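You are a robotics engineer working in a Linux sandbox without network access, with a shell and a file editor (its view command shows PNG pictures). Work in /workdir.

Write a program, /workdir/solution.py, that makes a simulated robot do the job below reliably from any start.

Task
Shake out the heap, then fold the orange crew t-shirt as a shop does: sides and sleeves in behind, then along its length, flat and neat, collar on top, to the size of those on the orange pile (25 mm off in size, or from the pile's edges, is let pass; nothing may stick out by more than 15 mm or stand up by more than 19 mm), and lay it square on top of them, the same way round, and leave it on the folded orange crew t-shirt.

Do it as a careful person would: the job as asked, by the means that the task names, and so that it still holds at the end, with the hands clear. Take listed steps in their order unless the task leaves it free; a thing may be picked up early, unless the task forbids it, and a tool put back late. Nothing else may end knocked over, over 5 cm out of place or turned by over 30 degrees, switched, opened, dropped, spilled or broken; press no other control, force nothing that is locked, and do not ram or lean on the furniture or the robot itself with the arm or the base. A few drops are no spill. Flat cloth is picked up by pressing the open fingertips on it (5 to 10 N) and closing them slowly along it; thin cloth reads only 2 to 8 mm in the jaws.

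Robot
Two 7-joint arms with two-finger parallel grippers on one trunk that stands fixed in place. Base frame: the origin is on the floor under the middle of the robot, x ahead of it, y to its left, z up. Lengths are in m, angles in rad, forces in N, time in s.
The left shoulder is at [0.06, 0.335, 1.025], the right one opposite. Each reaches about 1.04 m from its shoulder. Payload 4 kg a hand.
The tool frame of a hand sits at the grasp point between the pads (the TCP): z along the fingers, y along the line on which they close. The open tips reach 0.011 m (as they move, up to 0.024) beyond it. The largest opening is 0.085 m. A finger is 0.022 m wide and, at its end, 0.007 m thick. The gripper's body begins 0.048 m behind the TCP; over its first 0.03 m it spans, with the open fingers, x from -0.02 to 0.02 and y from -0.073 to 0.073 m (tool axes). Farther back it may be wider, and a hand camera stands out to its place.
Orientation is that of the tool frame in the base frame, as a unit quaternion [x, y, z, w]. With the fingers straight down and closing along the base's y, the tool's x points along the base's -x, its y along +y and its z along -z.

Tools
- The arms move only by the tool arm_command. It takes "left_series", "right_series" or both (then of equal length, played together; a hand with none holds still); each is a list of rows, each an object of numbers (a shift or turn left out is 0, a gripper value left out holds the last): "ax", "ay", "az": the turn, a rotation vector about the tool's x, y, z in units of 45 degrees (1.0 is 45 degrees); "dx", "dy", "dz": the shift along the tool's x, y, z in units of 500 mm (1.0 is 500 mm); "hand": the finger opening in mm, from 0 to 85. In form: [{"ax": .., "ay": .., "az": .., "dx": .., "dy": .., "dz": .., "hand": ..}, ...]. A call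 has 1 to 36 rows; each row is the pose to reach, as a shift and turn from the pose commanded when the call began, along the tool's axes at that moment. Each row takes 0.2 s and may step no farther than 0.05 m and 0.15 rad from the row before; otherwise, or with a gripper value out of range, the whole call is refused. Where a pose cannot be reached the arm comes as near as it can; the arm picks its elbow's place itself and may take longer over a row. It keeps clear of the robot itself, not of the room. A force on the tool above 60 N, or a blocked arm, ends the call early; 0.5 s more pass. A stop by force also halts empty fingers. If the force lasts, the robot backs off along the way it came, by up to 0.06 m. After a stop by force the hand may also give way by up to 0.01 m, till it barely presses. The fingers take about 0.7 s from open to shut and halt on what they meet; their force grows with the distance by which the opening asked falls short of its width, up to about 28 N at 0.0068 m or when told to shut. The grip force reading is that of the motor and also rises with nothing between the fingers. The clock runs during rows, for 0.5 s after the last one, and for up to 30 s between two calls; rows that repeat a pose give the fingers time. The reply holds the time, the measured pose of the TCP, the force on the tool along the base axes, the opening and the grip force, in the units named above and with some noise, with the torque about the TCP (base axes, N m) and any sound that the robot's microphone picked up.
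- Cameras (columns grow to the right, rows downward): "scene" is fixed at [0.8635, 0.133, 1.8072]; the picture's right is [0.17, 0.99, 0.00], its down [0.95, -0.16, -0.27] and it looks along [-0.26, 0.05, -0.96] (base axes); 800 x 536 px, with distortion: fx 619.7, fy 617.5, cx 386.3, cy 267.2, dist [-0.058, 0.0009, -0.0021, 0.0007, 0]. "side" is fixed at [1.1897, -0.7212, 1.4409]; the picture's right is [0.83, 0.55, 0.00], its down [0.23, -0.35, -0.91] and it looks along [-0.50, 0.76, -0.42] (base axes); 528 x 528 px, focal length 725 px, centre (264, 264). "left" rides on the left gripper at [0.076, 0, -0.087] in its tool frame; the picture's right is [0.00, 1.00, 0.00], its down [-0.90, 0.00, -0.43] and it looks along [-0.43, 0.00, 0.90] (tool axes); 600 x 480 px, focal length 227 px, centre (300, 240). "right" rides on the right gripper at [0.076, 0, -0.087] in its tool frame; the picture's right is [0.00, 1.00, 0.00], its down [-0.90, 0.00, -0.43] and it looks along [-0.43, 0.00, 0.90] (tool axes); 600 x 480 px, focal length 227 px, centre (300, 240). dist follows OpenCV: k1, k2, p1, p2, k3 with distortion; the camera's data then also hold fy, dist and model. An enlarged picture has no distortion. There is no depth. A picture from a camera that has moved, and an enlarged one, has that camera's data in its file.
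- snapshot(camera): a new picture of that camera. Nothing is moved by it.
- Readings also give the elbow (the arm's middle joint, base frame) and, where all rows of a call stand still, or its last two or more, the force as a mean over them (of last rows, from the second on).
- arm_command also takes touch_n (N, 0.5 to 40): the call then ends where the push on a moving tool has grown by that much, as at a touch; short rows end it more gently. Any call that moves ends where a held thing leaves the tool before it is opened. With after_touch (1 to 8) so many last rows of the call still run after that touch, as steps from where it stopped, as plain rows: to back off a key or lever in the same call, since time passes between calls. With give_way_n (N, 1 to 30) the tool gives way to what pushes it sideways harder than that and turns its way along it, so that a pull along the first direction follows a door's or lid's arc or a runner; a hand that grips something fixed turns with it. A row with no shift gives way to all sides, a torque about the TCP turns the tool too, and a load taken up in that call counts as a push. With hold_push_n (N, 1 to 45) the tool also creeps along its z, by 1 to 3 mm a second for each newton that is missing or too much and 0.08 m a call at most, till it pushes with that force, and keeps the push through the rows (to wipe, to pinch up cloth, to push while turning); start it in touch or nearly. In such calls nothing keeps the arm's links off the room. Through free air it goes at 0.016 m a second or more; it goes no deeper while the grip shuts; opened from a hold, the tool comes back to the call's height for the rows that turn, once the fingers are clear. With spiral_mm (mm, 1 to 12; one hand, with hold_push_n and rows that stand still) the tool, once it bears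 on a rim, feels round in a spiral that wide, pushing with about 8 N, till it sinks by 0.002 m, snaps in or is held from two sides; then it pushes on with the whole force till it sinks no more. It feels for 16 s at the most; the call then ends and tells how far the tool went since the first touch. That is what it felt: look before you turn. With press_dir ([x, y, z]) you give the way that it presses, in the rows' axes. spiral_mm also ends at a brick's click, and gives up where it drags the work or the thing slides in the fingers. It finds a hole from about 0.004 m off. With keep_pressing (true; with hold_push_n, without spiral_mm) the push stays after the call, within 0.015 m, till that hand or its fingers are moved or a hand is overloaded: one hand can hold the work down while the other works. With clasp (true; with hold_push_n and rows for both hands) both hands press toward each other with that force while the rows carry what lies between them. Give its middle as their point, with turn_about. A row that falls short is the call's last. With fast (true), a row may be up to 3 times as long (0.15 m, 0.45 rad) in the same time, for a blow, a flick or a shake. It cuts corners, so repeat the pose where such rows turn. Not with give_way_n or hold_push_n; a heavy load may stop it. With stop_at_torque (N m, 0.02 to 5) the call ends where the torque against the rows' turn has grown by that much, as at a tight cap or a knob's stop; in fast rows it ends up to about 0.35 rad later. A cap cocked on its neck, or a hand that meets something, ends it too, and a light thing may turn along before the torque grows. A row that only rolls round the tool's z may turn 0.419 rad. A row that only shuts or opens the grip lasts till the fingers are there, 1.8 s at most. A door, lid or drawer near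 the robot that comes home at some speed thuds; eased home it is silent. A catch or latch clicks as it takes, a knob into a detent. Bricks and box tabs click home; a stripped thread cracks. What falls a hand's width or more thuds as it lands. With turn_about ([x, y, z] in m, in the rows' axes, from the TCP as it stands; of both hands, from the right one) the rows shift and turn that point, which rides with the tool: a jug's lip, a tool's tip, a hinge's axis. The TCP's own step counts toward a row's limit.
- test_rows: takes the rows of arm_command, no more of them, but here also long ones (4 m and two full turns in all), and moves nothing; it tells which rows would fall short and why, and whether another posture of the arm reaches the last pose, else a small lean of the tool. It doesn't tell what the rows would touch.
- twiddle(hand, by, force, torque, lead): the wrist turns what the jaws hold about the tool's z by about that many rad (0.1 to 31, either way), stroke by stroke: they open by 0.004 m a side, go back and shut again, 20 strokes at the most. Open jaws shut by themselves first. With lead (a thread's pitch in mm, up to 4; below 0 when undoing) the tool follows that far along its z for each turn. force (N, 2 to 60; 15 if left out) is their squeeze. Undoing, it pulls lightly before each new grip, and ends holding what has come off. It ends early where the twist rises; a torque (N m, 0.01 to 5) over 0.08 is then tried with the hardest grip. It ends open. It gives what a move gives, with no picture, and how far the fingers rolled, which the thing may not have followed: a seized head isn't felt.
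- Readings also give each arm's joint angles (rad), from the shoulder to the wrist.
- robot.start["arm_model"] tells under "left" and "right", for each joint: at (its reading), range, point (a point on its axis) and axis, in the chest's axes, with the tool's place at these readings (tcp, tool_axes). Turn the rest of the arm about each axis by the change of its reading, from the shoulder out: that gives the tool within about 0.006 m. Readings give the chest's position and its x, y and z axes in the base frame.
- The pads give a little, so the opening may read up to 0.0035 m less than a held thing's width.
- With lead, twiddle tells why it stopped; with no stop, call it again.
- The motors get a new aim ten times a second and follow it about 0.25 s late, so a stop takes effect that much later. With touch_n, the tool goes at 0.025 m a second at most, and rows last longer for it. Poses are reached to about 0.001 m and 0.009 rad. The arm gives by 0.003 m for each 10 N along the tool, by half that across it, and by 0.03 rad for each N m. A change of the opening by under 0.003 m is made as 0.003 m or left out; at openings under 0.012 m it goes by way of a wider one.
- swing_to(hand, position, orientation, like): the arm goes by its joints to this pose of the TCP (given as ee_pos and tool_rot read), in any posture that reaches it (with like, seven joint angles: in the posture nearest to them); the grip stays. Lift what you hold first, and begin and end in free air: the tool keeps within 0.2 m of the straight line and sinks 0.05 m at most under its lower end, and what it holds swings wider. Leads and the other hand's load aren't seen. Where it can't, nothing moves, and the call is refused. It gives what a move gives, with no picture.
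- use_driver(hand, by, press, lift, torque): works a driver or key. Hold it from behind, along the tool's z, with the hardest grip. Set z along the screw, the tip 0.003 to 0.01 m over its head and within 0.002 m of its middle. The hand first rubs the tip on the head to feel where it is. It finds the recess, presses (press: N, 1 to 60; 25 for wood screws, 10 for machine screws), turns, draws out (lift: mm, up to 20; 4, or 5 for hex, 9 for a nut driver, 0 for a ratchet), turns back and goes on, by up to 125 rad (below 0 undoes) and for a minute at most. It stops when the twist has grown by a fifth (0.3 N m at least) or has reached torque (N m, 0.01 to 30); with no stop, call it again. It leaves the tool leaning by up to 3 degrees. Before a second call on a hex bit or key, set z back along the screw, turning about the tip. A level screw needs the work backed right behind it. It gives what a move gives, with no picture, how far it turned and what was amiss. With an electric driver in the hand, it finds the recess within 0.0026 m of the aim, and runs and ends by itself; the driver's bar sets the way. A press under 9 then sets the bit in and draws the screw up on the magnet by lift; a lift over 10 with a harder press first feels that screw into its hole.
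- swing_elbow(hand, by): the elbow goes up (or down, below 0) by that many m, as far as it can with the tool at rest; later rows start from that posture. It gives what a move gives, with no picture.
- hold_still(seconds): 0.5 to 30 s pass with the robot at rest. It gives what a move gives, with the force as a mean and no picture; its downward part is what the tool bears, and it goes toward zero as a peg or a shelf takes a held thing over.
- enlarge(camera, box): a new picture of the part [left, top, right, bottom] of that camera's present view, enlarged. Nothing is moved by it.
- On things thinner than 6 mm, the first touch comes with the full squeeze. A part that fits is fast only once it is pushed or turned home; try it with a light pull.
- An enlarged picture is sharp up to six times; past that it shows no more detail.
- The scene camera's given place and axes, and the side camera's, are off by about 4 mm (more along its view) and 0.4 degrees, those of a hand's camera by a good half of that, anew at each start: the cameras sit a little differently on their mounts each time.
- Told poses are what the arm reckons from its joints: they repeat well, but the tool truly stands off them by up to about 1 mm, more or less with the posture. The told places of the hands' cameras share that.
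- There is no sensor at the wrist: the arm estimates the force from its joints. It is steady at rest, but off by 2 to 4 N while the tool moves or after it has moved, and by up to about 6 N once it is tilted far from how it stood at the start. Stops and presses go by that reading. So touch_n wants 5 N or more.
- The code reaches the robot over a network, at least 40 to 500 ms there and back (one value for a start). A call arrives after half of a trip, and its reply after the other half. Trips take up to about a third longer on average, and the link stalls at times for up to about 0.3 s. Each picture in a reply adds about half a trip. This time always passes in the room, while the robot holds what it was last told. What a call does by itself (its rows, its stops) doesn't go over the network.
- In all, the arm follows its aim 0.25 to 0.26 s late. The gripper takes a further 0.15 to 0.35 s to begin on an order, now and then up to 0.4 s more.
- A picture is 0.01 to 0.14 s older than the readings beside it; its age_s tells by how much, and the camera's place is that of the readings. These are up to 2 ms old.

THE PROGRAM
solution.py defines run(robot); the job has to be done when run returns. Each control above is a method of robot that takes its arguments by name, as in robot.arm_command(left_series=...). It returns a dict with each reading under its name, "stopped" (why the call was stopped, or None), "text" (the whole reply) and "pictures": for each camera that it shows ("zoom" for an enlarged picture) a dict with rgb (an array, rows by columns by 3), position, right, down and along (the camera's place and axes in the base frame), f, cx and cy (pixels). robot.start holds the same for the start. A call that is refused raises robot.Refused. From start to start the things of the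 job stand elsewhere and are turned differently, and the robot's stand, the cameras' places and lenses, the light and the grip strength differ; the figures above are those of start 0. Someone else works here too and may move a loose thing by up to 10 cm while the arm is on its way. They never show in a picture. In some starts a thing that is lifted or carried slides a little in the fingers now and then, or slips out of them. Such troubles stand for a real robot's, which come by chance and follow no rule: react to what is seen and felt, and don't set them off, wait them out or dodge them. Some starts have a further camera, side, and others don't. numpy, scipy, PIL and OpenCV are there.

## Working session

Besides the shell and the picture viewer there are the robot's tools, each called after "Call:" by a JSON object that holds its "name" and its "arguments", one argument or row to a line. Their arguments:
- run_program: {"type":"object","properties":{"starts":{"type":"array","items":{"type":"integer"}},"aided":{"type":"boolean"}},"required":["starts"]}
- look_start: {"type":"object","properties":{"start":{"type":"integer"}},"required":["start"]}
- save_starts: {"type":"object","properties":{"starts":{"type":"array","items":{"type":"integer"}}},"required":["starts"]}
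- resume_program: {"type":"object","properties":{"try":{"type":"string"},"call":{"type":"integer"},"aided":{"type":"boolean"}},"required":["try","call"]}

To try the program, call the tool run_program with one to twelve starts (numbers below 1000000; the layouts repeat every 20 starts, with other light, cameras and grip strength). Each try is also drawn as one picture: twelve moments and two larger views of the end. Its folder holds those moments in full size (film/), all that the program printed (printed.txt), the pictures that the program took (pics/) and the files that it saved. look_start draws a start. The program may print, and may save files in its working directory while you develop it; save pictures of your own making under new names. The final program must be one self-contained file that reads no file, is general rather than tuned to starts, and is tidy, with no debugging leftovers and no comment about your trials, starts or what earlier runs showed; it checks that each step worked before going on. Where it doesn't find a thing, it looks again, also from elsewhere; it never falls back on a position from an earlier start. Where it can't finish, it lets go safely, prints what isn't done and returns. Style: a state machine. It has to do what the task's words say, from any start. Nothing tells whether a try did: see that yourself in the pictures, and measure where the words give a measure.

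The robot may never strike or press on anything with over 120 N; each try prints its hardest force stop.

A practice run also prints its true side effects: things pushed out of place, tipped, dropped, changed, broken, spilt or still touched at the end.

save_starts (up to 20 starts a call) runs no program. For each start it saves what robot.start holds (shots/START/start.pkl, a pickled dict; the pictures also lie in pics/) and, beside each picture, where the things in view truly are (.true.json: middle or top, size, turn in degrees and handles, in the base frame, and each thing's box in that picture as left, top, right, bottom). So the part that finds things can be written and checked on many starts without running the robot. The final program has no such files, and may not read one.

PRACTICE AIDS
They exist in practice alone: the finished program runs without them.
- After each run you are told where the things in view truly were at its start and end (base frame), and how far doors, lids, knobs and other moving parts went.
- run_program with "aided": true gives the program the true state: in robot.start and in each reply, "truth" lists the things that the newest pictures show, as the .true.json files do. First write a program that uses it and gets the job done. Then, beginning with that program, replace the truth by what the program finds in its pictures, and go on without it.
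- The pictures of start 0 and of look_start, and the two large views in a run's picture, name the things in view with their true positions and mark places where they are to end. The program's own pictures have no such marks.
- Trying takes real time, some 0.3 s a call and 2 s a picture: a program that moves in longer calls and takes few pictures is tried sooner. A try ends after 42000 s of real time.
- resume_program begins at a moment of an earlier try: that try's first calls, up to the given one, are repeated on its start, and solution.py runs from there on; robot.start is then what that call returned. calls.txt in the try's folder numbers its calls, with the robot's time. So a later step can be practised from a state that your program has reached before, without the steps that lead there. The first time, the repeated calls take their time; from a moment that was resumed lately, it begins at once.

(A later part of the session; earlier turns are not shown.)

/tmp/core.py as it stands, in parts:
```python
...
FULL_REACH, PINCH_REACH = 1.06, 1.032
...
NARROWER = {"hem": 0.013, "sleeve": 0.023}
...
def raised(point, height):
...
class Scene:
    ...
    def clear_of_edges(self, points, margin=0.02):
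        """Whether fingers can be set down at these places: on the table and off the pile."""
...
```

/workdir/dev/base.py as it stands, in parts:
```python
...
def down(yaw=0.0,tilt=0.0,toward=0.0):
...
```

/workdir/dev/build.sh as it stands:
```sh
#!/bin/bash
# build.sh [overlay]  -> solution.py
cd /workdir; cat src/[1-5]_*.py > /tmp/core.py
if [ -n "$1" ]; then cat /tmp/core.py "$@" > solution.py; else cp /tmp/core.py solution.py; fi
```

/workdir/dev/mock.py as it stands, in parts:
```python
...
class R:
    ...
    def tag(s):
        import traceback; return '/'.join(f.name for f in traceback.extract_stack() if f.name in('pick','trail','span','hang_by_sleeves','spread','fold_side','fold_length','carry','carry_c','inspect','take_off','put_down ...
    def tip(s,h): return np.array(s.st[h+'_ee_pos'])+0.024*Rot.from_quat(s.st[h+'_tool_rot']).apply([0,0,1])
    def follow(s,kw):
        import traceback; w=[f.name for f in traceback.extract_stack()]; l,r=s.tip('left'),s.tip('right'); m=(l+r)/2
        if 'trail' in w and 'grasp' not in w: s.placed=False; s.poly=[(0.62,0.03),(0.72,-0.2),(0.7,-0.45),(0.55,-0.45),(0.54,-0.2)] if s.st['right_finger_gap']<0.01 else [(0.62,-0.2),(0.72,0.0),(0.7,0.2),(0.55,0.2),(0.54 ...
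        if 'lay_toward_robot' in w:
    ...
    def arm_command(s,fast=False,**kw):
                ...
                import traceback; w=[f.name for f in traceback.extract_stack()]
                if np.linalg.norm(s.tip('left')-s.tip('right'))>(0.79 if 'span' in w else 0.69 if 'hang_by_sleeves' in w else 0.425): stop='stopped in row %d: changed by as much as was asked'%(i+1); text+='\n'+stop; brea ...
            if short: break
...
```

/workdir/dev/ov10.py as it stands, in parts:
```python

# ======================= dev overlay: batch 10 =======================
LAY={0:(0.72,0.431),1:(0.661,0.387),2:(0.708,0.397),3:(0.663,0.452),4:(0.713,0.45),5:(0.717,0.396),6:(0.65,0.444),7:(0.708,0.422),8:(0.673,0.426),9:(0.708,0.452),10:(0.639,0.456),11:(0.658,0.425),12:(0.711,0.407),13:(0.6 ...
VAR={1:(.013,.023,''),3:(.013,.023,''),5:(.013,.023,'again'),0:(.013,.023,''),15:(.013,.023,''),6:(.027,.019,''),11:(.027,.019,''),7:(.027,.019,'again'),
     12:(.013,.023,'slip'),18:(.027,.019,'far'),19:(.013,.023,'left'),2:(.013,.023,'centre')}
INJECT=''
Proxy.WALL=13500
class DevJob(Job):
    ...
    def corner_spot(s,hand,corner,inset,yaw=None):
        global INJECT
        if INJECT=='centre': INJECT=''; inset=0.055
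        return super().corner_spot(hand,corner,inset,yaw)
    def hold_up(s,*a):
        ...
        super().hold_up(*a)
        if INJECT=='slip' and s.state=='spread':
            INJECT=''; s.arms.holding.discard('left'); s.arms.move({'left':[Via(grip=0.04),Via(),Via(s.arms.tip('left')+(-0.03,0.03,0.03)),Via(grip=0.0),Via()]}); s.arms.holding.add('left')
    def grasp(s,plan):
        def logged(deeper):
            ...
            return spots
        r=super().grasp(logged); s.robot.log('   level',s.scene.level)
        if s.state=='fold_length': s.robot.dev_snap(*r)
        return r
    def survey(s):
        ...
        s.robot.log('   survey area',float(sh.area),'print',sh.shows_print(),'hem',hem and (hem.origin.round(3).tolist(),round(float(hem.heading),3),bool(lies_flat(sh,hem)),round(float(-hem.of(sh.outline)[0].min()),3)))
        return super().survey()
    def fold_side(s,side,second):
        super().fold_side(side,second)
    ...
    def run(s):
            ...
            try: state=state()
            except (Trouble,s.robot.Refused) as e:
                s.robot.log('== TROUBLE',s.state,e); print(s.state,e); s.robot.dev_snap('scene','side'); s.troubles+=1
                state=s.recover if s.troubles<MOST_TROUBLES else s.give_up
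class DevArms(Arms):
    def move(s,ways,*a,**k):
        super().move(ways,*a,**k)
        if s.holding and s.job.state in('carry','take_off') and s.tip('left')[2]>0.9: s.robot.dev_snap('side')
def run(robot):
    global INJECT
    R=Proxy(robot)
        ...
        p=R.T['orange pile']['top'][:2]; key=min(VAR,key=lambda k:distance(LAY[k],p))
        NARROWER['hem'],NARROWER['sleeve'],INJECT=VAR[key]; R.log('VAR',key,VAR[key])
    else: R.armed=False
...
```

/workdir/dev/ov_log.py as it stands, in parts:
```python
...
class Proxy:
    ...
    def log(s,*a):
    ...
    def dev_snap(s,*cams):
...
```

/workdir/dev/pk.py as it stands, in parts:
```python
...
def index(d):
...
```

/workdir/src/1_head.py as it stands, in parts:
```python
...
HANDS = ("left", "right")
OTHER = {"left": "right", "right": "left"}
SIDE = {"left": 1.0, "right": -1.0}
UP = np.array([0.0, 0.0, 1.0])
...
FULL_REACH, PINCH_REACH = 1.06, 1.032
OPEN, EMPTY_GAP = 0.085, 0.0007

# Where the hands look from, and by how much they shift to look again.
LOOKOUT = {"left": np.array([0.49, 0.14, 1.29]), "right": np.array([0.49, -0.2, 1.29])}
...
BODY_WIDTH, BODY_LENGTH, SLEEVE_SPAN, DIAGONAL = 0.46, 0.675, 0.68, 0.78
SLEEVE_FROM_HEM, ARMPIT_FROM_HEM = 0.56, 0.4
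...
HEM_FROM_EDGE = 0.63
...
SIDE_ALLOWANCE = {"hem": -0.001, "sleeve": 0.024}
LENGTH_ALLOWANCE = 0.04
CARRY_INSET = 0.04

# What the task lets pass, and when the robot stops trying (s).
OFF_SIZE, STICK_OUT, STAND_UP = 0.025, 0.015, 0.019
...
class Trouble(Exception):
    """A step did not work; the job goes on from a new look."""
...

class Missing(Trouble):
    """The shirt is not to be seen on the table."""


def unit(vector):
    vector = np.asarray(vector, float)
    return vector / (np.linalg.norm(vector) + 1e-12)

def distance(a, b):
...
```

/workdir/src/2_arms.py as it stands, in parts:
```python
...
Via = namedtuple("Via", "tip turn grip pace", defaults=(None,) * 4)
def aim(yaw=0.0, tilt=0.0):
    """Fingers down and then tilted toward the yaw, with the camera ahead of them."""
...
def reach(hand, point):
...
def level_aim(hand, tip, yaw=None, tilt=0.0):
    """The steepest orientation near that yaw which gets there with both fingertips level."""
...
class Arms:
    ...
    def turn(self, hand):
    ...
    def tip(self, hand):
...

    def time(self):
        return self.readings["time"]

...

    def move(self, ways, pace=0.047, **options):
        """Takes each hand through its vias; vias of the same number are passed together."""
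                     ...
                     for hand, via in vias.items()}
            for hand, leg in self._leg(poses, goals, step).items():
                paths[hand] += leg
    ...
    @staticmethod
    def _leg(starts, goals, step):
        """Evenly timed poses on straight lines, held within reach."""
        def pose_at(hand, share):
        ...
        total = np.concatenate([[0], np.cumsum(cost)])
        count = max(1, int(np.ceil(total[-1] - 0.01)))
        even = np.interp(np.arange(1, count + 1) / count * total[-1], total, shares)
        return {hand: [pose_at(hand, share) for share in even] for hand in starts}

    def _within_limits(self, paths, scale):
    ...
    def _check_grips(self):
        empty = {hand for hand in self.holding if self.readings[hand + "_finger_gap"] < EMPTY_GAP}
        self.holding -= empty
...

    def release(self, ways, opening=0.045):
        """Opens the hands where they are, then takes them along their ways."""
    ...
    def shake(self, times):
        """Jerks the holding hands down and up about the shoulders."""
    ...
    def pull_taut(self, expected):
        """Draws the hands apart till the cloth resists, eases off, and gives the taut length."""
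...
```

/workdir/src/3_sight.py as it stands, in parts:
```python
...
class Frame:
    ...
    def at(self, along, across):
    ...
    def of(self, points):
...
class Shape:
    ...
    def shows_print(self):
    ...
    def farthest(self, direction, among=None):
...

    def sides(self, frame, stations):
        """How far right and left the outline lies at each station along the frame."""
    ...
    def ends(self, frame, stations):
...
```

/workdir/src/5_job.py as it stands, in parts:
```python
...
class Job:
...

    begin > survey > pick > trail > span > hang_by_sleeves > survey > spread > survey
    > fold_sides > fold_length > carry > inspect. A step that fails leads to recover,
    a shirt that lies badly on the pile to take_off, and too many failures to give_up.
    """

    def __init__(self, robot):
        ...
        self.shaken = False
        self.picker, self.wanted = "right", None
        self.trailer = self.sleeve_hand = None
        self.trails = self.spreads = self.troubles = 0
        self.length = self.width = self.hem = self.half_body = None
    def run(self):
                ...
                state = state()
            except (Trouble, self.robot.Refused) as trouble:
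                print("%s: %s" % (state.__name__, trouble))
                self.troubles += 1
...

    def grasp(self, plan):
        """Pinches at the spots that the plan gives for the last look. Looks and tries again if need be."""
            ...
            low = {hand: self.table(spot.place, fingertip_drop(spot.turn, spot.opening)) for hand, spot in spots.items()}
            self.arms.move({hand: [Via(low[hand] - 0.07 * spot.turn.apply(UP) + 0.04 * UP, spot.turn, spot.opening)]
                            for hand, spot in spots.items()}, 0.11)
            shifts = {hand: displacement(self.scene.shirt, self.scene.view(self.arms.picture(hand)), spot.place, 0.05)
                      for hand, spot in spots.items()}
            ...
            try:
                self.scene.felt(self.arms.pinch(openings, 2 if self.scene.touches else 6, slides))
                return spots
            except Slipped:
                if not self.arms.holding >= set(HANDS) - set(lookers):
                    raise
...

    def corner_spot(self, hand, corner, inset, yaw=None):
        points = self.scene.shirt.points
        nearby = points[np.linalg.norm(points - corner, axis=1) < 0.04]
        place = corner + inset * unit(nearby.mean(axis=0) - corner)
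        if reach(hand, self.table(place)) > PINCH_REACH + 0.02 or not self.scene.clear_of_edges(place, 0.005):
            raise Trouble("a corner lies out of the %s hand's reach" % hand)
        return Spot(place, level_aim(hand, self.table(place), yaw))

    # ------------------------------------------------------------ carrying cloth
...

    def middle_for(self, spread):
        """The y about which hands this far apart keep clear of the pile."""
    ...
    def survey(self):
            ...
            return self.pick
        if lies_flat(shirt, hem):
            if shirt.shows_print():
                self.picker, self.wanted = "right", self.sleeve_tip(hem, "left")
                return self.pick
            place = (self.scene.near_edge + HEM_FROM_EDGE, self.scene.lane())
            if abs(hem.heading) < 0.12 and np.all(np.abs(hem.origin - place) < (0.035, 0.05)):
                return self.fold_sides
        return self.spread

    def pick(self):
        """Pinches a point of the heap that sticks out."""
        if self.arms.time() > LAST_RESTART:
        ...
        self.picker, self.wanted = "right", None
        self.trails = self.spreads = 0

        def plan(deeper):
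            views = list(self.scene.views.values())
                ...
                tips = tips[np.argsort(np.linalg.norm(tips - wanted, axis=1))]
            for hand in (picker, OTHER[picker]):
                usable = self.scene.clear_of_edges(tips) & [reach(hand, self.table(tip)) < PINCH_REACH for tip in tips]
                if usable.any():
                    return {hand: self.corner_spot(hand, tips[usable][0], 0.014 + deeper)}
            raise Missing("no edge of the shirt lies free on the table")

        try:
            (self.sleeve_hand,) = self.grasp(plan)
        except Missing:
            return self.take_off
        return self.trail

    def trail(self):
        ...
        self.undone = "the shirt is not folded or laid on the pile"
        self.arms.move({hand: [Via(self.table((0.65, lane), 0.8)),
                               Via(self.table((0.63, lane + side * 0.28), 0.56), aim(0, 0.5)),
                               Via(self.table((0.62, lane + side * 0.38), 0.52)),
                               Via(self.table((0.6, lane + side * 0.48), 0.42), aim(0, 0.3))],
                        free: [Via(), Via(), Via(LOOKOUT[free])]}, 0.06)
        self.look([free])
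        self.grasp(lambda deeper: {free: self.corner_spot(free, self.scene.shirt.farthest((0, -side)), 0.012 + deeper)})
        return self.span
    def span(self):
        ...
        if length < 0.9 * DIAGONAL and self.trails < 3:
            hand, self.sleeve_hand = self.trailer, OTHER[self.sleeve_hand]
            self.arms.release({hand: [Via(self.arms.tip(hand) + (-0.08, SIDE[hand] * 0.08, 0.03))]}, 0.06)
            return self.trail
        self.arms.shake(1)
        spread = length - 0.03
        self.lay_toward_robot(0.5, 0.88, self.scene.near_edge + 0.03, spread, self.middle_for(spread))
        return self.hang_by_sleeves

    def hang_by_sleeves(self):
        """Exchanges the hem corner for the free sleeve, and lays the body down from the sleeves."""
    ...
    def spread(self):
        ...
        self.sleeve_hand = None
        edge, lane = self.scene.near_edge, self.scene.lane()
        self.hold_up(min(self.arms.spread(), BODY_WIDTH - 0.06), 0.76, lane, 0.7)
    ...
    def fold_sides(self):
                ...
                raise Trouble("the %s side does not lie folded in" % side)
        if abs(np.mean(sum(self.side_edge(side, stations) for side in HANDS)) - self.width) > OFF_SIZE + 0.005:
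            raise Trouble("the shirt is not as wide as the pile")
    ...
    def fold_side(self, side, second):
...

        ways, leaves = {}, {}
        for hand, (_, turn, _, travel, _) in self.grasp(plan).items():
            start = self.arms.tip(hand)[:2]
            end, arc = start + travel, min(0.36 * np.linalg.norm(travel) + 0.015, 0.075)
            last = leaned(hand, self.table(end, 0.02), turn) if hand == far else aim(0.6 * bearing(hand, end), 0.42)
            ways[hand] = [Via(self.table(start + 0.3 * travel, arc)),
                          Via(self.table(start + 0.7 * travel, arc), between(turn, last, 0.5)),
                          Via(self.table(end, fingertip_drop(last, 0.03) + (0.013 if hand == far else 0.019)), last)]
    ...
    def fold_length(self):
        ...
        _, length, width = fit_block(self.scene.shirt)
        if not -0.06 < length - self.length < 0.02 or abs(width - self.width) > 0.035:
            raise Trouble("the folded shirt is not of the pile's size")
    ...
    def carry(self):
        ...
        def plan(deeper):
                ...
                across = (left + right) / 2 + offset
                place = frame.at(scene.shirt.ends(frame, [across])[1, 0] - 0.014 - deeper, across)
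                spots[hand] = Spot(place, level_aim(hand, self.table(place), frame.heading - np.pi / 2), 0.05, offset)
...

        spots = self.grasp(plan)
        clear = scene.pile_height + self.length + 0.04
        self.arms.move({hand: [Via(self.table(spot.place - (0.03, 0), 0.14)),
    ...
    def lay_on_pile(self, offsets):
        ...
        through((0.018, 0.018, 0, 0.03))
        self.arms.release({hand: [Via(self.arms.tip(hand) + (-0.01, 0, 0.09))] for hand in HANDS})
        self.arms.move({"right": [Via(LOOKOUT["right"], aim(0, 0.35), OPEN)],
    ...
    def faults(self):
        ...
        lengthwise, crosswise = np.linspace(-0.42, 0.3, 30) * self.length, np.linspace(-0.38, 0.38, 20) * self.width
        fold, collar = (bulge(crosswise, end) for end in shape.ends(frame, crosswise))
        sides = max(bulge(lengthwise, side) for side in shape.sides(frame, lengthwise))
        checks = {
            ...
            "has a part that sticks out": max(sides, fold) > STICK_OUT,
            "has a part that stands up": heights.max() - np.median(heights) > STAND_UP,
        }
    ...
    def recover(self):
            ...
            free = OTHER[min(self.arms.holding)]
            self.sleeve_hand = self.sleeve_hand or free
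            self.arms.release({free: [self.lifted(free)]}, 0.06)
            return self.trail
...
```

```bash
cd /workdir && cp -r src dev/old/src_b10v && python3 - <<'EOF'
import re
def sub(path, pairs):
    s=open(path).read()
    for a,b in pairs:
        assert s.count(a)==1,(s.count(a),a)
        s=s.replace(a,b)
    open(path,'w').write(s)

sub('src/1_head.py',[
("OPEN, EMPTY_GAP = 0.085, 0.0007\n","OPEN, EMPTY_GAP, ALL_LAYERS_GAP = 0.085, 0.0007, 0.0055\n"),
("LENGTH_ALLOWANCE = 0.04\nCARRY_INSET = 0.04\n","LENGTH_ALLOWANCE = 0.032\nCARRY_INSET, CARRY_BITE = 0.04, 0.015\n"),
('''class Missing(Trouble):
    """The shirt is not to be seen on the table."""
''','''class Missing(Trouble):
    """The shirt is not to be seen on the table."""


# What a measurement raises where a picture shows nothing of the expected kind.
UNMEASURABLE = (ValueError, LookupError, cv2.error)
'''),
])

sub('src/2_arms.py',[
('''    def time(self):
''','''    def gap(self, hand):
        return self.readings[hand + "_finger_gap"]

    def time(self):
'''),
('''    def move(self, ways, pace=0.047, **options):''','''    def move(self, ways, pace=0.047, eased=False, **options):'''),
("self._leg(poses, goals, step).items()","self._leg(poses, goals, step, eased).items()"),
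('''    def _leg(starts, goals, step):
        """Evenly timed poses on straight lines, held within reach."""''','''    def _leg(starts, goals, step, eased):
        """Poses on straight lines, held within reach: evenly timed, or eased in and out."""'''),
('''        count = max(1, int(np.ceil(total[-1] - 0.01)))
        even = np.interp(np.arange(1, count + 1) / count * total[-1], total, shares)
        return {hand: [pose_at(hand, share) for share in even] for hand in starts}
''','''        count = max(1, int(np.ceil(total[-1] * (1.5 if eased else 1) - 0.01)))
        progress = np.arange(1, count + 1) / count
        if eased:
            progress = progress**2 * (3 - 2 * progress)
        return {hand: [pose_at(hand, share) for share in np.interp(progress * total[-1], total, shares)]
                for hand in starts}
'''),
('''if self.readings[hand + "_finger_gap"] < EMPTY_GAP}''','''if self.gap(hand) < EMPTY_GAP}'''),
('''    def release(self, ways, opening=0.045):''','''    def holds_all_layers(self):
        """Whether both hands hold the whole thickness of a fold, once their fingers have settled."""
        if min(self.readings[hand + "_grasp_force"] for hand in HANDS) < 15:
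            self.move({hand: [Via(grip=0.0), Via()] for hand in HANDS})
        return min(map(self.gap, HANDS)) > ALL_LAYERS_GAP

    def release(self, ways, opening=0.045):'''),
])

sub('src/5_job.py',[
('''    begin > survey > pick > trail > span > hang_by_sleeves > survey > spread > survey
    > fold_sides > fold_length > carry > inspect. A step that fails leads to recover,
    a shirt that lies badly on the pile to take_off, and too many failures to give_up.
''','''    begin > survey > pick > trail > span > exchange > hang > survey > take_hem > draw_flat
    > survey > fold_sides > fold_length > carry > inspect. A step that fails leads to recover,
    a shirt that lies badly on the pile to take_off, and too many failures to give_up.
'''),
("        self.trailer = self.sleeve_hand = None\n","        self.trailer = None\n"),
("            except (Trouble, self.robot.Refused) as trouble:\n                print(\"%s: %s\" % (state.__name__, trouble))",
 "            except (Trouble, self.robot.Refused, *UNMEASURABLE) as trouble:\n                print(\"%s: %s\" % (state.__name__, trouble))"),
('''            self.arms.move({hand: [Via(low[hand] - 0.07 * spot.turn.apply(UP) + 0.04 * UP, spot.turn, spot.opening)]
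                            for hand, spot in spots.items()}, 0.11)
''','''            above = {hand: Via(low[hand] - 0.07 * spot.turn.apply(UP) + 0.04 * UP, spot.turn, spot.opening)
                     for hand, spot in spots.items()}
            self.arms.move({hand: [above.get(hand) or self.aside(hand)] for hand in lookers}, 0.11)
'''),
('''    def corner_spot(self, hand, corner, inset, yaw=None):
        points = self.scene.shirt.points
        nearby = points[np.linalg.norm(points - corner, axis=1) < 0.04]
        place = corner + inset * unit(nearby.mean(axis=0) - corner)
        if reach(hand, self.table(place)) > PINCH_REACH + 0.02 or not self.scene.clear_of_edges(place, 0.005):
            raise Trouble("a corner lies out of the %s hand's reach" % hand)
        return Spot(place, level_aim(hand, self.table(place), yaw))
''','''    def can_pinch(self, hand, place):
        return reach(hand, self.table(place)) < PINCH_REACH + 0.02 and self.scene.clear_of_edges(place, 0.005)

    def corner_spot(self, hand, corner, inset, yaw=None):
        place = self.scene.shirt.inside(corner, inset)
        if not self.can_pinch(hand, place):
            raise Trouble("a corner lies out of the %s hand's reach" % hand)
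        return Spot(place, level_aim(hand, self.table(place), yaw))
'''),
('''    def middle_for(self, spread):''','''    def lay_tail(self, hand, lower):
        """Trails the hanging shirt sideways; tells whether its lowest point then lies free on the table."""
        free, side, lane = OTHER[hand], SIDE[hand], self.scene.lane()
        stations = (0.65, 0, 0.8, None), (0.63, 0.28, 0.56, aim(0, 0.5)), (0.62, 0.38, 0.52, None), (0.6, 0.48, 0.42, aim(0, 0.3))
        self.arms.move({hand: [Via(self.table((x, lane + side * out), height - lower), turn) for x, out, height, turn in stations],
                        free: [self.aside(free), Via(), Via(LOOKOUT[free])]}, 0.06)
        try:
            self.look([free])
        except Missing:
            return False
        return side * (self.arms.tip(hand)[1] - self.scene.shirt.farthest((0, -side))[1]) > 0.24

    def drop_first_corner(self):
        """Leaves the shirt hanging from the corner that was taken last."""
        hand = self.trailer
        self.arms.release({hand: [Via(self.arms.tip(hand) + (-0.08, SIDE[hand] * 0.08, 0.03))]}, 0.06)

    def middle_for(self, spread):'''),
('''        if lies_flat(shirt, hem):
            if shirt.shows_print():
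                self.picker, self.wanted = "right", self.sleeve_tip(hem, "left")
                return self.pick
            place = (self.scene.near_edge + HEM_FROM_EDGE, self.scene.lane())
            if abs(hem.heading) < 0.12 and np.all(np.abs(hem.origin - place) < (0.035, 0.05)):
                return self.fold_sides
        return self.spread
''','''        flat = lies_flat(shirt, hem)
        if shirt.shows_print() and (flat or self.spreads):
            self.picker, self.wanted = "right", self.sleeve_tip(hem, "left")
            return self.pick
        place = (self.scene.near_edge + HEM_FROM_EDGE, self.scene.lane())
        if flat and abs(hem.heading) < 0.12 and np.all(np.abs(hem.origin - place) < (0.035, 0.05)):
            return self.fold_sides
        return self.take_hem
'''),
('''        """Pinches a point of the heap that sticks out."""''','''        """Pinches a point of the heap that sticks out. After a failure the other hand tries."""'''),
('''        self.picker, self.wanted = "right", None
        self.trails = self.spreads = 0
''','''        self.picker, self.wanted = OTHER[picker], None
        self.trails = self.spreads = 0
'''),
('''            for hand in (picker, OTHER[picker]):
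                usable = self.scene.clear_of_edges(tips) & [reach(hand, self.table(tip)) < PINCH_REACH for tip in tips]
                if usable.any():
                    return {hand: self.corner_spot(hand, tips[usable][0], 0.014 + deeper)}
            raise Missing("no edge of the shirt lies free on the table")

        try:
            (self.sleeve_hand,) = self.grasp(plan)
        except Missing:
            return self.take_off
        return self.trail
''','''            for tip in tips[self.scene.clear_of_edges(tips)]:
                for hand in (picker, OTHER[picker]):
                    if self.can_pinch(hand, self.scene.shirt.inside(tip, 0.014 + deeper)):
                        return {hand: self.corner_spot(hand, tip, 0.014 + deeper)}
            raise Missing("no edge of the shirt lies free on the table")

        try:
            self.grasp(plan)
        except Missing:
            return self.take_off
        self.picker = "right"
        return self.trail
'''),
('''        self.arms.move({hand: [Via(self.table((0.65, lane), 0.8)),
                               Via(self.table((0.63, lane + side * 0.28), 0.56), aim(0, 0.5)),
                               Via(self.table((0.62, lane + side * 0.38), 0.52)),
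                               Via(self.table((0.6, lane + side * 0.48), 0.42), aim(0, 0.3))],
                        free: [Via(), Via(), Via(LOOKOUT[free])]}, 0.06)
        self.look([free])
''','''        if not any(self.lay_tail(hand, lower) for lower in (0.0, 0.28)):
            raise Trouble("the shirt's lowest point does not lie on the table")
'''),
('''            hand, self.sleeve_hand = self.trailer, OTHER[self.sleeve_hand]
            self.arms.release({hand: [Via(self.arms.tip(hand) + (-0.08, SIDE[hand] * 0.08, 0.03))]}, 0.06)
            return self.trail
''','''            self.drop_first_corner()
            return self.trail
'''),
("        return self.hang_by_sleeves\n","        return self.exchange\n"),
])
s=open('src/5_job.py').read()
a=s.index("    def hang_by_sleeves(self):"); b=s.index("        edge, lane = self.scene.near_edge, self.scene.lane()")
s=s[:a]+'''    def exchange(self):
        """Exchanges the second corner for the one that points away, unless the hem already shows."""
        keeper, free = self.trailer, OTHER[self.trailer]
        self.look([free], {free: [self.lifted(free)]})
        shirt = self.scene.shirt
        corner = shirt.farthest((1, 0))
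        if find_hem(shirt) or not self.can_pinch(free, shirt.inside(corner, 0.016)):
            self.look(HANDS, {keeper: [self.lifted(keeper)]})
            self.wanted = corner
            return self.survey
        self.grasp(lambda deeper: {free: self.corner_spot(free, self.scene.shirt.farthest((1, 0)), 0.016 + deeper)})
        return self.hang

    def hang(self):
        """Tells from the taut length what the hands hold. From both sleeves it lays the body down."""
        self.hold_up(min(self.arms.spread(), 0.62), 0.74, self.middle_for(SLEEVE_SPAN), 0.6)
        length = self.arms.pull_taut(SLEEVE_SPAN)
        if abs(length - BODY_WIDTH) < 0.06:
            return self.draw_flat
        if not SLEEVE_SPAN - 0.07 < length < SLEEVE_SPAN + 0.044 and self.trails < 3:
            self.drop_first_corner()
            return self.trail
        self.arms.shake(2)
        spread = length - 0.016
        self.lay_toward_robot(SLEEVE_FROM_HEM, 0.95, 0.47, spread, self.middle_for(spread))
        self.look(HANDS, {hand: [self.lifted(hand)] for hand in HANDS})
        return self.survey

    def take_hem(self):
        """Pinches both corners of the hem."""
        def plan(deeper):
            shirt = self.scene.shirt
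            hem = find_hem(shirt)
            if hem is None:
                raise Trouble("the hem is not in view")
            at_hem = hem.of(shirt.outline)[0] > -0.15
            corners = sorted((shirt.farthest(hem.along + side * hem.across, at_hem) for side in (1, -1)),
                             key=lambda corner: -corner[1])
            return {hand: self.corner_spot(hand, corner, 0.019 + deeper, 0.0) for hand, corner in zip(HANDS, corners)}

        self.spreads += 1
        self.wanted = None
        self.grasp(plan)
        return self.draw_flat

    def draw_flat(self):
        """Shakes the shirt by its hem and draws it flat over the table's near edge."""
        self.spreads = max(self.spreads, 1)
'''+s[b:]
open('src/5_job.py','w').write(s)
sub('src/5_job.py',[
('''        if abs(np.mean(sum(self.side_edge(side, stations) for side in HANDS)) - self.width) > OFF_SIZE + 0.005:''',
 '''        if not -0.05 < np.mean(sum(self.side_edge(side, stations) for side in HANDS)) - self.width < 0.015:'''),
('''        ways, leaves = {}, {}
        for hand, spot in self.grasp(plan).items():
            start = self.arms.tip(hand)[:2]
            end = start + spot.goal
            ways[hand] = [Via(self.table(start + 0.5 * spot.goal, 0.35 * np.linalg.norm(spot.goal))),
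                          Via(self.table(end, 0.042), aim(0, 0.6))]
''','''        travel = self.grasp(plan)["left"].goal
        starts = {hand: self.arms.tip(hand)[:2] for hand in HANDS}
        crease = (starts["left"] + starts["right"] + travel) / 2
        ways, leaves = {}, {}
        for hand, start in starts.items():
            end = start + 2 * ((crease - start) @ unit(travel)) * unit(travel)
            ways[hand] = [Via(self.table((start + end) / 2, 0.35 * distance(start, end))),
                          Via(self.table(end, 0.042), aim(0, 0.6))]
'''),
("if not -0.06 < length - self.length < 0.02 or abs(width - self.width) > 0.035:","if not (-0.06 < length - self.length < 0.02 and -0.045 < width - self.width < 0.02):"),
('''        fold, collar = (bulge(crosswise, end) for end in shape.ends(frame, crosswise))
''','''        fold = bulge(crosswise, shape.ends(frame, crosswise)[0])
'''),
("heights.max() - np.median(heights) > STAND_UP","np.percentile(heights, 99) - np.median(heights) > STAND_UP"),
('''        self.trails = self.spreads = 0
        self.sleeve_hand = "right"
''','''        self.trails = self.spreads = 0
'''),
('''            self.sleeve_hand = self.sleeve_hand or free
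''',''),
])
sub('src/3_sight.py',[
('''    def sides(self, frame, stations):''','''    def inside(self, corner, inset):
        """The place that far in from a corner."""
        gaps = np.linalg.norm(self.points - corner, axis=1)
        return corner + inset * unit(self.points[gaps < gaps.min() + 0.04].mean(axis=0) - corner)

    def sides(self, frame, stations):'''),
])
EOF
for r in runs/012_start3{001,023,045,060,075,086,202} runs/011_*; do echo -n "$(basename $r) "; awk '/STATE trail/{f=1} f&&/spot left/{print $3,$4; exit}' $r/log.txt | tr '\n' ' '; grep -m1 "== measured" $r/log.txt | awk '{print "lane",$8}'; done
```

```text
012_start3001 [0.522, -0.181] lane -0.122
012_start3023 [0.721, -0.085] lane -0.066
012_start3045 [0.683, -0.15] lane -0.128
012_start3060 [0.714, -0.127] lane -0.118
012_start3075 [0.546, -0.123] lane -0.072
012_start3086 [0.722, -0.111] lane -0.091
012_start3202 [0.73, -0.269] lane -0.14
011_start2000 [0.693, -0.116] lane -0.118
011_start2024 [0.576, -0.125] lane -0.072
011_start2056 [0.656, -0.166] lane -0.135
011_start2067 [0.643, -0.121] lane -0.108
011_start2088 [0.7, -0.149] lane -0.126
011_start2113 [0.725, -0.163] lane -0.13
011_start2129 [0.715, -0.058] lane -0.06
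011_start2154 [0.706, -0.079] lane -0.069
011_start2175 [0.553, -0.133] lane -0.067
011_start2182 [0.708, -0.157] lane -0.136
011_start2210 [0.548, -0.108] lane -0.06
011_start2237 [0.735, -0.123] lane -0.11
```

```bash
cd /workdir && python3 - <<'EOF'
def sub(path, pairs):
    s=open(path).read()
    for a,b in pairs:
        assert s.count(a)==1,(s.count(a),a)
        s=s.replace(a,b)
    open(path,'w').write(s)
sub('src/5_job.py',[
("        self.spreads = max(self.spreads, 1)\n",""),
("            return self.draw_flat\n        if not SLEEVE","            self.spreads += 1\n            return self.draw_flat\n        if not SLEEVE"),
("    def grasp(self, plan):","    def grasp(self, plan, all_layers=False):"),
('''slides))
                return spots
''','''slides))
                if not all_layers or deeper > 0.01 or self.arms.holds_all_layers():
                    return spots
'''),
("[1, 0] - 0.014 - deeper, across)","[1, 0] - CARRY_BITE - deeper, across)"),
])
s=open('src/5_job.py').read()
a=s.index("        spots = self.grasp(plan)\n        clear"); b=s.index("        self.arms.release({hand: [Via(self.arms.tip(hand) + (-0.01, 0, 0.09))]")
s=s[:a]+'''        spots = self.grasp(plan, all_layers=True)
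        along, _ = fit_block(scene.shirt).frame.of([spots[hand].place for hand in HANDS])
        holds = {hand: (extra, spots[hand].goal) for hand, extra in zip(HANDS, along - along.mean())}
        clear = scene.pile_height + self.length + 0.04
        self.arms.move({hand: [Via(self.table(spot.place - (0.03, 0), 0.14)),
                               Via(self.table(spot.place - (0.13, 0), clear + holds[hand][0]), aim(-np.pi / 2, 0))]
                        for hand, spot in spots.items()}, 0.04)
        self.lay_on_pile(holds)
        return self.inspect

    def lay_on_pile(self, holds):
        """Lands the collar on the pile's far end, and lays the shirt from there toward the robot.

        Each hold tells by how much the shirt is longer at that hand, and where across it the hand is.
        """
        frame, top, length = self.scene.pile.frame, self.scene.pile_level, self.length

        def tips(along, height, lying):
            return {hand: raised(frame.at(along - lying * extra, across), top + height + (1 - lying) * extra)
                    for hand, (extra, across) in holds.items()}

        def station(along, height, lying, tilt, pace):
            while along > 0 and any(reach(*pair) > FULL_REACH - 0.003 for pair in tips(along, height, lying).items()):
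                along -= 0.002
            turn = Rotation.from_rotvec(raised(-tilt * frame.across, 0)) * aim(frame.heading - np.pi / 2, 0)
            return {hand: Via(tip, turn, None, pace) for hand, tip in tips(along, height, lying).items()}

        def through(*stations, eased=False):
            self.arms.move({hand: [station(*figures)[hand] for figures in stations] for hand in HANDS}, eased=eased)

        through((0.14, length + 0.04, 0, 0.7, 0.036), eased=True)
        through((length + 0.01, length + 0.015, 0, 1.35, 0.05), (length, length - 0.035, 0, 1.35, 0.05),
                (0.187, 0.15, 0.5, 0.8, 0.04))
        through((0.018, 0.018, 1, 0, 0.03))
'''+s[b:]
open('src/5_job.py','w').write(s)
EOF
sed -i "s/'hang_by_sleeves' in w/'hang' in w/; s/'hang_by_sleeves','spread'/'exchange','hang','take_hem','draw_flat'/" dev/mock.py
sed -i "s/if 'trail' in w and 'grasp' not in w:/if 'trail' in w and 'grasp' not in w and 'look' not in w:/" dev/mock.py
grep -n "finger_gap'\]=" dev/mock.py | cut -c1-200; cat dev/ktrace.py | head -30; cat dev/fin2.py
```

```text
73:                    assert 0<=x['hand']<=85; s.st[h+'_finger_gap']=max(x['hand']/1000,0.003)
"""key points relative to the hands through the carry"""
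import sys,glob,re,ast,numpy as np
for d in [x for g in sys.argv[1].split(',') for x in sorted(glob.glob(g))]:
    L=open(d+'/log.txt').read().split('\n'); on=False; print('==',d[-4:],[l for l in L if l.startswith('VAR')])
    for i,l in enumerate(L):
        if l.startswith('== STATE'): on=l.split()[-1] in sys.argv[2].split(',')
        if on and l.startswith('#') and re.search(sys.argv[3],l):
            m=re.search(r'L (\[.*?\]) ([\d.]+) .* R (\[.*?\]) ([\d.]+)',l); a,b=np.array(eval(m[1])),np.array(eval(m[3]))
            k=next(x for x in L[i:] if x.startswith('     K')); K=np.array(eval(k[7:k.rindex(']')+1]))
            o=(a+b)/2; ac=(a-b); ac[2]=0; ac/=np.linalg.norm(ac); al=np.array([ac[1],-ac[0],0])
            r=np.round(np.c_[(K-o)@al,(K-o)@ac,(K-o)[:,2]]*1000).astype(int)
            print('%-5s z%4d w%3d g%4.1f/%4.1f'%(l.split()[0],o[2]*1000,np.linalg.norm(a-b)*1000,float(m[2]),float(m[4])),' | '.join('%4d %4d %4d'%tuple(p) for p in r),k.split()[-1])
"""fin2.py out RUNGLOBS : first inspection: outline in the true pile frame and height map"""
import sys,glob,re,cv2,numpy as np
sys.path.insert(0,'/workdir/dev'); from cam import *; from pk import index
from final import measure,pile_of; from hmap import sweep,show
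ims=[]
for d in [x for g in sys.argv[2].split(',') for x in sorted(glob.glob(g))]:
    m=[x[0] for x in index(d) if re.search('enlarge.*(view_pile_top|inspect)',x[1])][:2]
    if len(m)<2: continue
    t,o=measure(d,m); print(t); ps=[load(f) for f in m]; c,_=pile_of(d)
    H,C,rgb=sweep(ps,c,0.786,half=(0.23,0.2)); ims.append(np.vstack([o,show(H,C,rgb,0.786,'')[-460:,:400]]))
n=min(len(ims),int(sys.argv[3]) if len(sys.argv)>3 else 4); ims+=[np.zeros_like(ims[0])]*(-len(ims)%n); cv2.imwrite(sys.argv[1],np.vstack([np.hstack(ims[i:i+n]) for i in range(0,len(ims),n)]))
```

```bash
cd /workdir && python3 - <<'EOF'
s=open('dev/ov10.py').read()
a=s.index("VAR={"); b=s.index("INJECT=''\nProxy")
s=s[:a]+"""VAR={0:(.015,''),6:(.015,''),15:(.015,''),4:(.015,''),8:(.021,''),11:(.021,''),14:(.021,''),17:(.021,''),
     12:(.015,'slip'),18:(.015,'far'),19:(.015,'left'),2:(.015,'centre')}
REDO=False
"""+s[b:]
s=s.replace("batch 10","batch 13").replace("Proxy.WALL=13500","Proxy.WALL=12000").replace("inset=0.055","inset=0.1").replace("s.state=='spread'","s.state=='draw_flat'")
s=s.replace("def grasp(s,plan):","def grasp(s,plan,**k):").replace("super().grasp(logged)","super().grasp(logged,**k)")
s=s.replace("        return super().survey()\n","        r=super().survey()\n        if REDO and r==s.fold_sides: print('flat again'); s.robot.dev_snap('scene'); return None\n        return r\n")
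s=s.replace("except (Trouble,s.robot.Refused) as e:\n                s.robot.log('== TROUBLE',s.state,e)","except (Trouble,s.robot.Refused,*UNMEASURABLE) as e:\n                s.robot.log('== TROUBLE',s.state,e,'' if isinstance(e,Trouble) else traceback.format_exc())")
s=s.replace("def run(robot):\n    global INJECT","def run(robot):\n    global INJECT,REDO,CARRY_BITE")
s=s.replace("NARROWER['hem'],NARROWER['sleeve'],INJECT=VAR[key];","CARRY_BITE,INJECT=VAR[key]; REDO=bool(INJECT);")
s=s.replace("class DevArms(Arms):\n","class DevArms(Arms):\n    def pull_taut(s,e):\n        r=super().pull_taut(e); s.robot.log('   TAUT',s.job.state,r)\n        if REDO: s.robot.dev_snap('side')\n        return r\n")
open('dev/ov11.py','w').write(s)
m=open('dev/mock.py').read()
m=m.replace("s.st[h+'_finger_gap']=max(x['hand']/1000,0.003)","s.st[h+'_finger_gap']=max(x['hand']/1000,0.007 if 'carry' in s.tag() else 0.003); s.st[h+'_grasp_force']=25")
open('dev/mock.py','w').write(m)
EOF
dev/build.sh dev/ov_log.py dev/ov11.py && (python3 dev/mock.py 0 6 15 4 8 11 & python3 dev/mock.py 14 17 12 18 19 2; wait) 2>&1 | cut -c1-200; grep -h "STATE\|TAUT" /tmp/m/0/log.txt | tr '\n' ' '
```

```text
Done: the shirt lies folded on the pile.
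14 205 s; shortfalls 0 near 7 swings 4
Done: the shirt lies folded on the pile.
17 206 s; shortfalls 0 near 10 swings 4
flat again
12 112 s; shortfalls 0 near 0 swings 2
flat again
18 110 s; shortfalls 0 near 0 swings 2
flat again
19 113 s; shortfalls 0 near 0 swings 2
flat again
2 110 s; shortfalls 0 near 0 swings 2
Done: the shirt lies folded on the pile.
0 204 s; shortfalls 0 near 9 swings 4
Done: the shirt lies folded on the pile.
6 206 s; shortfalls 0 near 11 swings 4
Done: the shirt lies folded on the pile.
15 205 s; shortfalls 0 near 8 swings 4
Done: the shirt lies folded on the pile.
4 205 s; shortfalls 0 near 10 swings 4
Done: the shirt lies folded on the pile.
8 205 s; shortfalls 0 near 9 swings 4
Done: the shirt lies folded on the pile.
11 205 s; shortfalls 0 near 9 swings 4
== STATE begin == STATE survey == STATE pick == STATE trail == STATE span    TAUT span 0.8 == STATE exchange == STATE hang    TAUT hang 0.7 == STATE survey == STATE take_hem == STATE draw_flat    TAUT draw_flat 0.428 == STATE survey == STATE fold_sides == STATE fold_length == STATE carry == STATE inspect 
```

```bash
cd /workdir && grep -A60 "STATE fold_length" /tmp/m/0/log.txt | grep -E "^#|spot|NEAR" | cut -c1-170; cp -r src dev/old/src_b13
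```

```text
   spot left [0.998, 0.029] deeper 0.0 open 0.038 goal [-0.485, -0.0]
   spot right [0.998, -0.245] deeper 0.0 open 0.038 goal [-0.485, -0.0]
#78 fold_length/fold_length/grasp/grasp[6] t 142.4 wall 9 L [0.942, 0.044, 0.825] 38.0 25 [0.0, 0.0, 0.0] R [0.95, -0.246, 0.835] 38.0 25 [0.0, 0.0, 0.0]
#81 fold_length/fold_length/grasp/grasp[4] t 144.5 wall 10 L [0.998, 0.029, 0.747] 38.0 25 [0.0, 0.0, 0.0] R [0.998, -0.245, 0.745] 38.0 25 [0.0, 0.0, 0.0]
#82 fold_length/grasp/grasp/pinch[6] t 148.4 wall 10 L [0.998, 0.013, 0.747] 3.0 25 [0.0, 0.0, 0.0] R [0.998, -0.23, 0.745] 3.0 25 [0.0, 0.0, 0.0]
#83 fold_length/grasp/grasp/pinch[1] t 149.3 wall 10 L [0.998, 0.013, 0.769] 3.0 25 [0.0, 0.0, 0.0] R [0.998, -0.23, 0.767] 3.0 25 [0.0, 0.0, 0.0]
#86 fold_length/fold_length[14] t 153.4 wall 10 L [0.513, 0.013, 0.778] 3.0 25 [0.0, 0.0, 0.0] R [0.513, -0.23, 0.778] 3.0 25 [0.0, 0.0, 0.0]
#87 fold_length/fold_length/look/release[9] t 157.3 wall 10 L [0.49, 0.14, 1.29] 85.0 25 [0.0, 0.0, 0.0] R [0.49, -0.2, 1.29] 85.0 25 [0.0, 0.0, 0.0]
#88 fold_length/fold_length/look/swing[0] t 164.8 wall 10 L [0.49, 0.14, 1.29] 85.0 25 [0.0, 0.0, 0.0] R [0.49, -0.2, 1.29] 85.0 25 [0.0, 0.0, 0.0]
#89 fold_length/fold_length/look/swing[0] t 172.3 wall 10 L [0.49, 0.14, 1.29] 85.0 25 [0.0, 0.0, 0.0] R [0.49, -0.2, 1.29] 85.0 25 [0.0, 0.0, 0.0]
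#93 carry/<genexpr>/over_pile[4] t 174.4 wall 11 L [0.634, 0.433, 1.163] 85.0 25 [0.0, 0.0, 0.0] R [0.49, -0.2, 1.29] 85.0 25 [0.0, 0.0, 0.0]
   spot left [0.715, -0.002] deeper 0.0 open 0.05 goal 0.106
   spot right [0.715, -0.214] deeper 0.0 open 0.05 goal -0.106
#95 carry/grasp/grasp[6] t 176.4 wall 11 L [0.715, 0.008, 0.847] 50.0 25 [0.0, 0.0, 0.0] R [0.715, -0.214, 0.846] 50.0 25 [0.0, 0.0, 0.0]
#98 carry/grasp/grasp[4] t 178.4 wall 12 L [0.715, -0.002, 0.739] 50.0 25 [0.0, 0.0, 0.0] R [0.715, -0.214, 0.737] 50.0 25 [0.0, 0.0, 0.0]
     ! ARMS NEAR 0.153
#99 carry/grasp/grasp/pinch[3] t 181.7 wall 12 L [0.715, -0.002, 0.739] 7.0 25 [0.0, 0.0, 0.0] R [0.715, -0.214, 0.737] 7.0 25 [0.0, 0.0, 0.0]
     ! ARMS NEAR 0.153
#100 carry/grasp/grasp/pinch[1] t 182.6 wall 12 L [0.715, -0.002, 0.761] 7.0 25 [0.0, 0.0, 0.0] R [0.715, -0.214, 0.759] 7.0 25 [0.0, 0.0, 0.0]
     ! ARMS NEAR 0.153
#101 carry[13] t 185.9 wall 12 L [0.585, -0.002, 1.211] 7.0 25 [0.0, 0.0, 0.0] R [0.585, -0.214, 1.211] 7.0 25 [0.0, 0.0, 0.0]
     ! ARMS NEAR 0.150
#103 carry/lay_on_pile/lay_on_pile/through[23] t 191.5 wall 12 L [0.645, 0.522, 1.211] 7.0 25 [0.0, 0.0, 0.0] R [0.696, 0.316, 1.211] 7.0 25 [0.0, 0.0, 0.0]
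     ! ARMS NEAR 0.158
#105 carry/lay_on_pile/lay_on_pile/through[15] t 195.5 wall 12 L [0.69, 0.533, 0.933] 7.0 25 [0.0, 0.0, 0.0] R [0.742, 0.327, 0.933] 7.0 25 [0.0, 0.0, 0.0]
     ! ARMS NEAR 0.150
```

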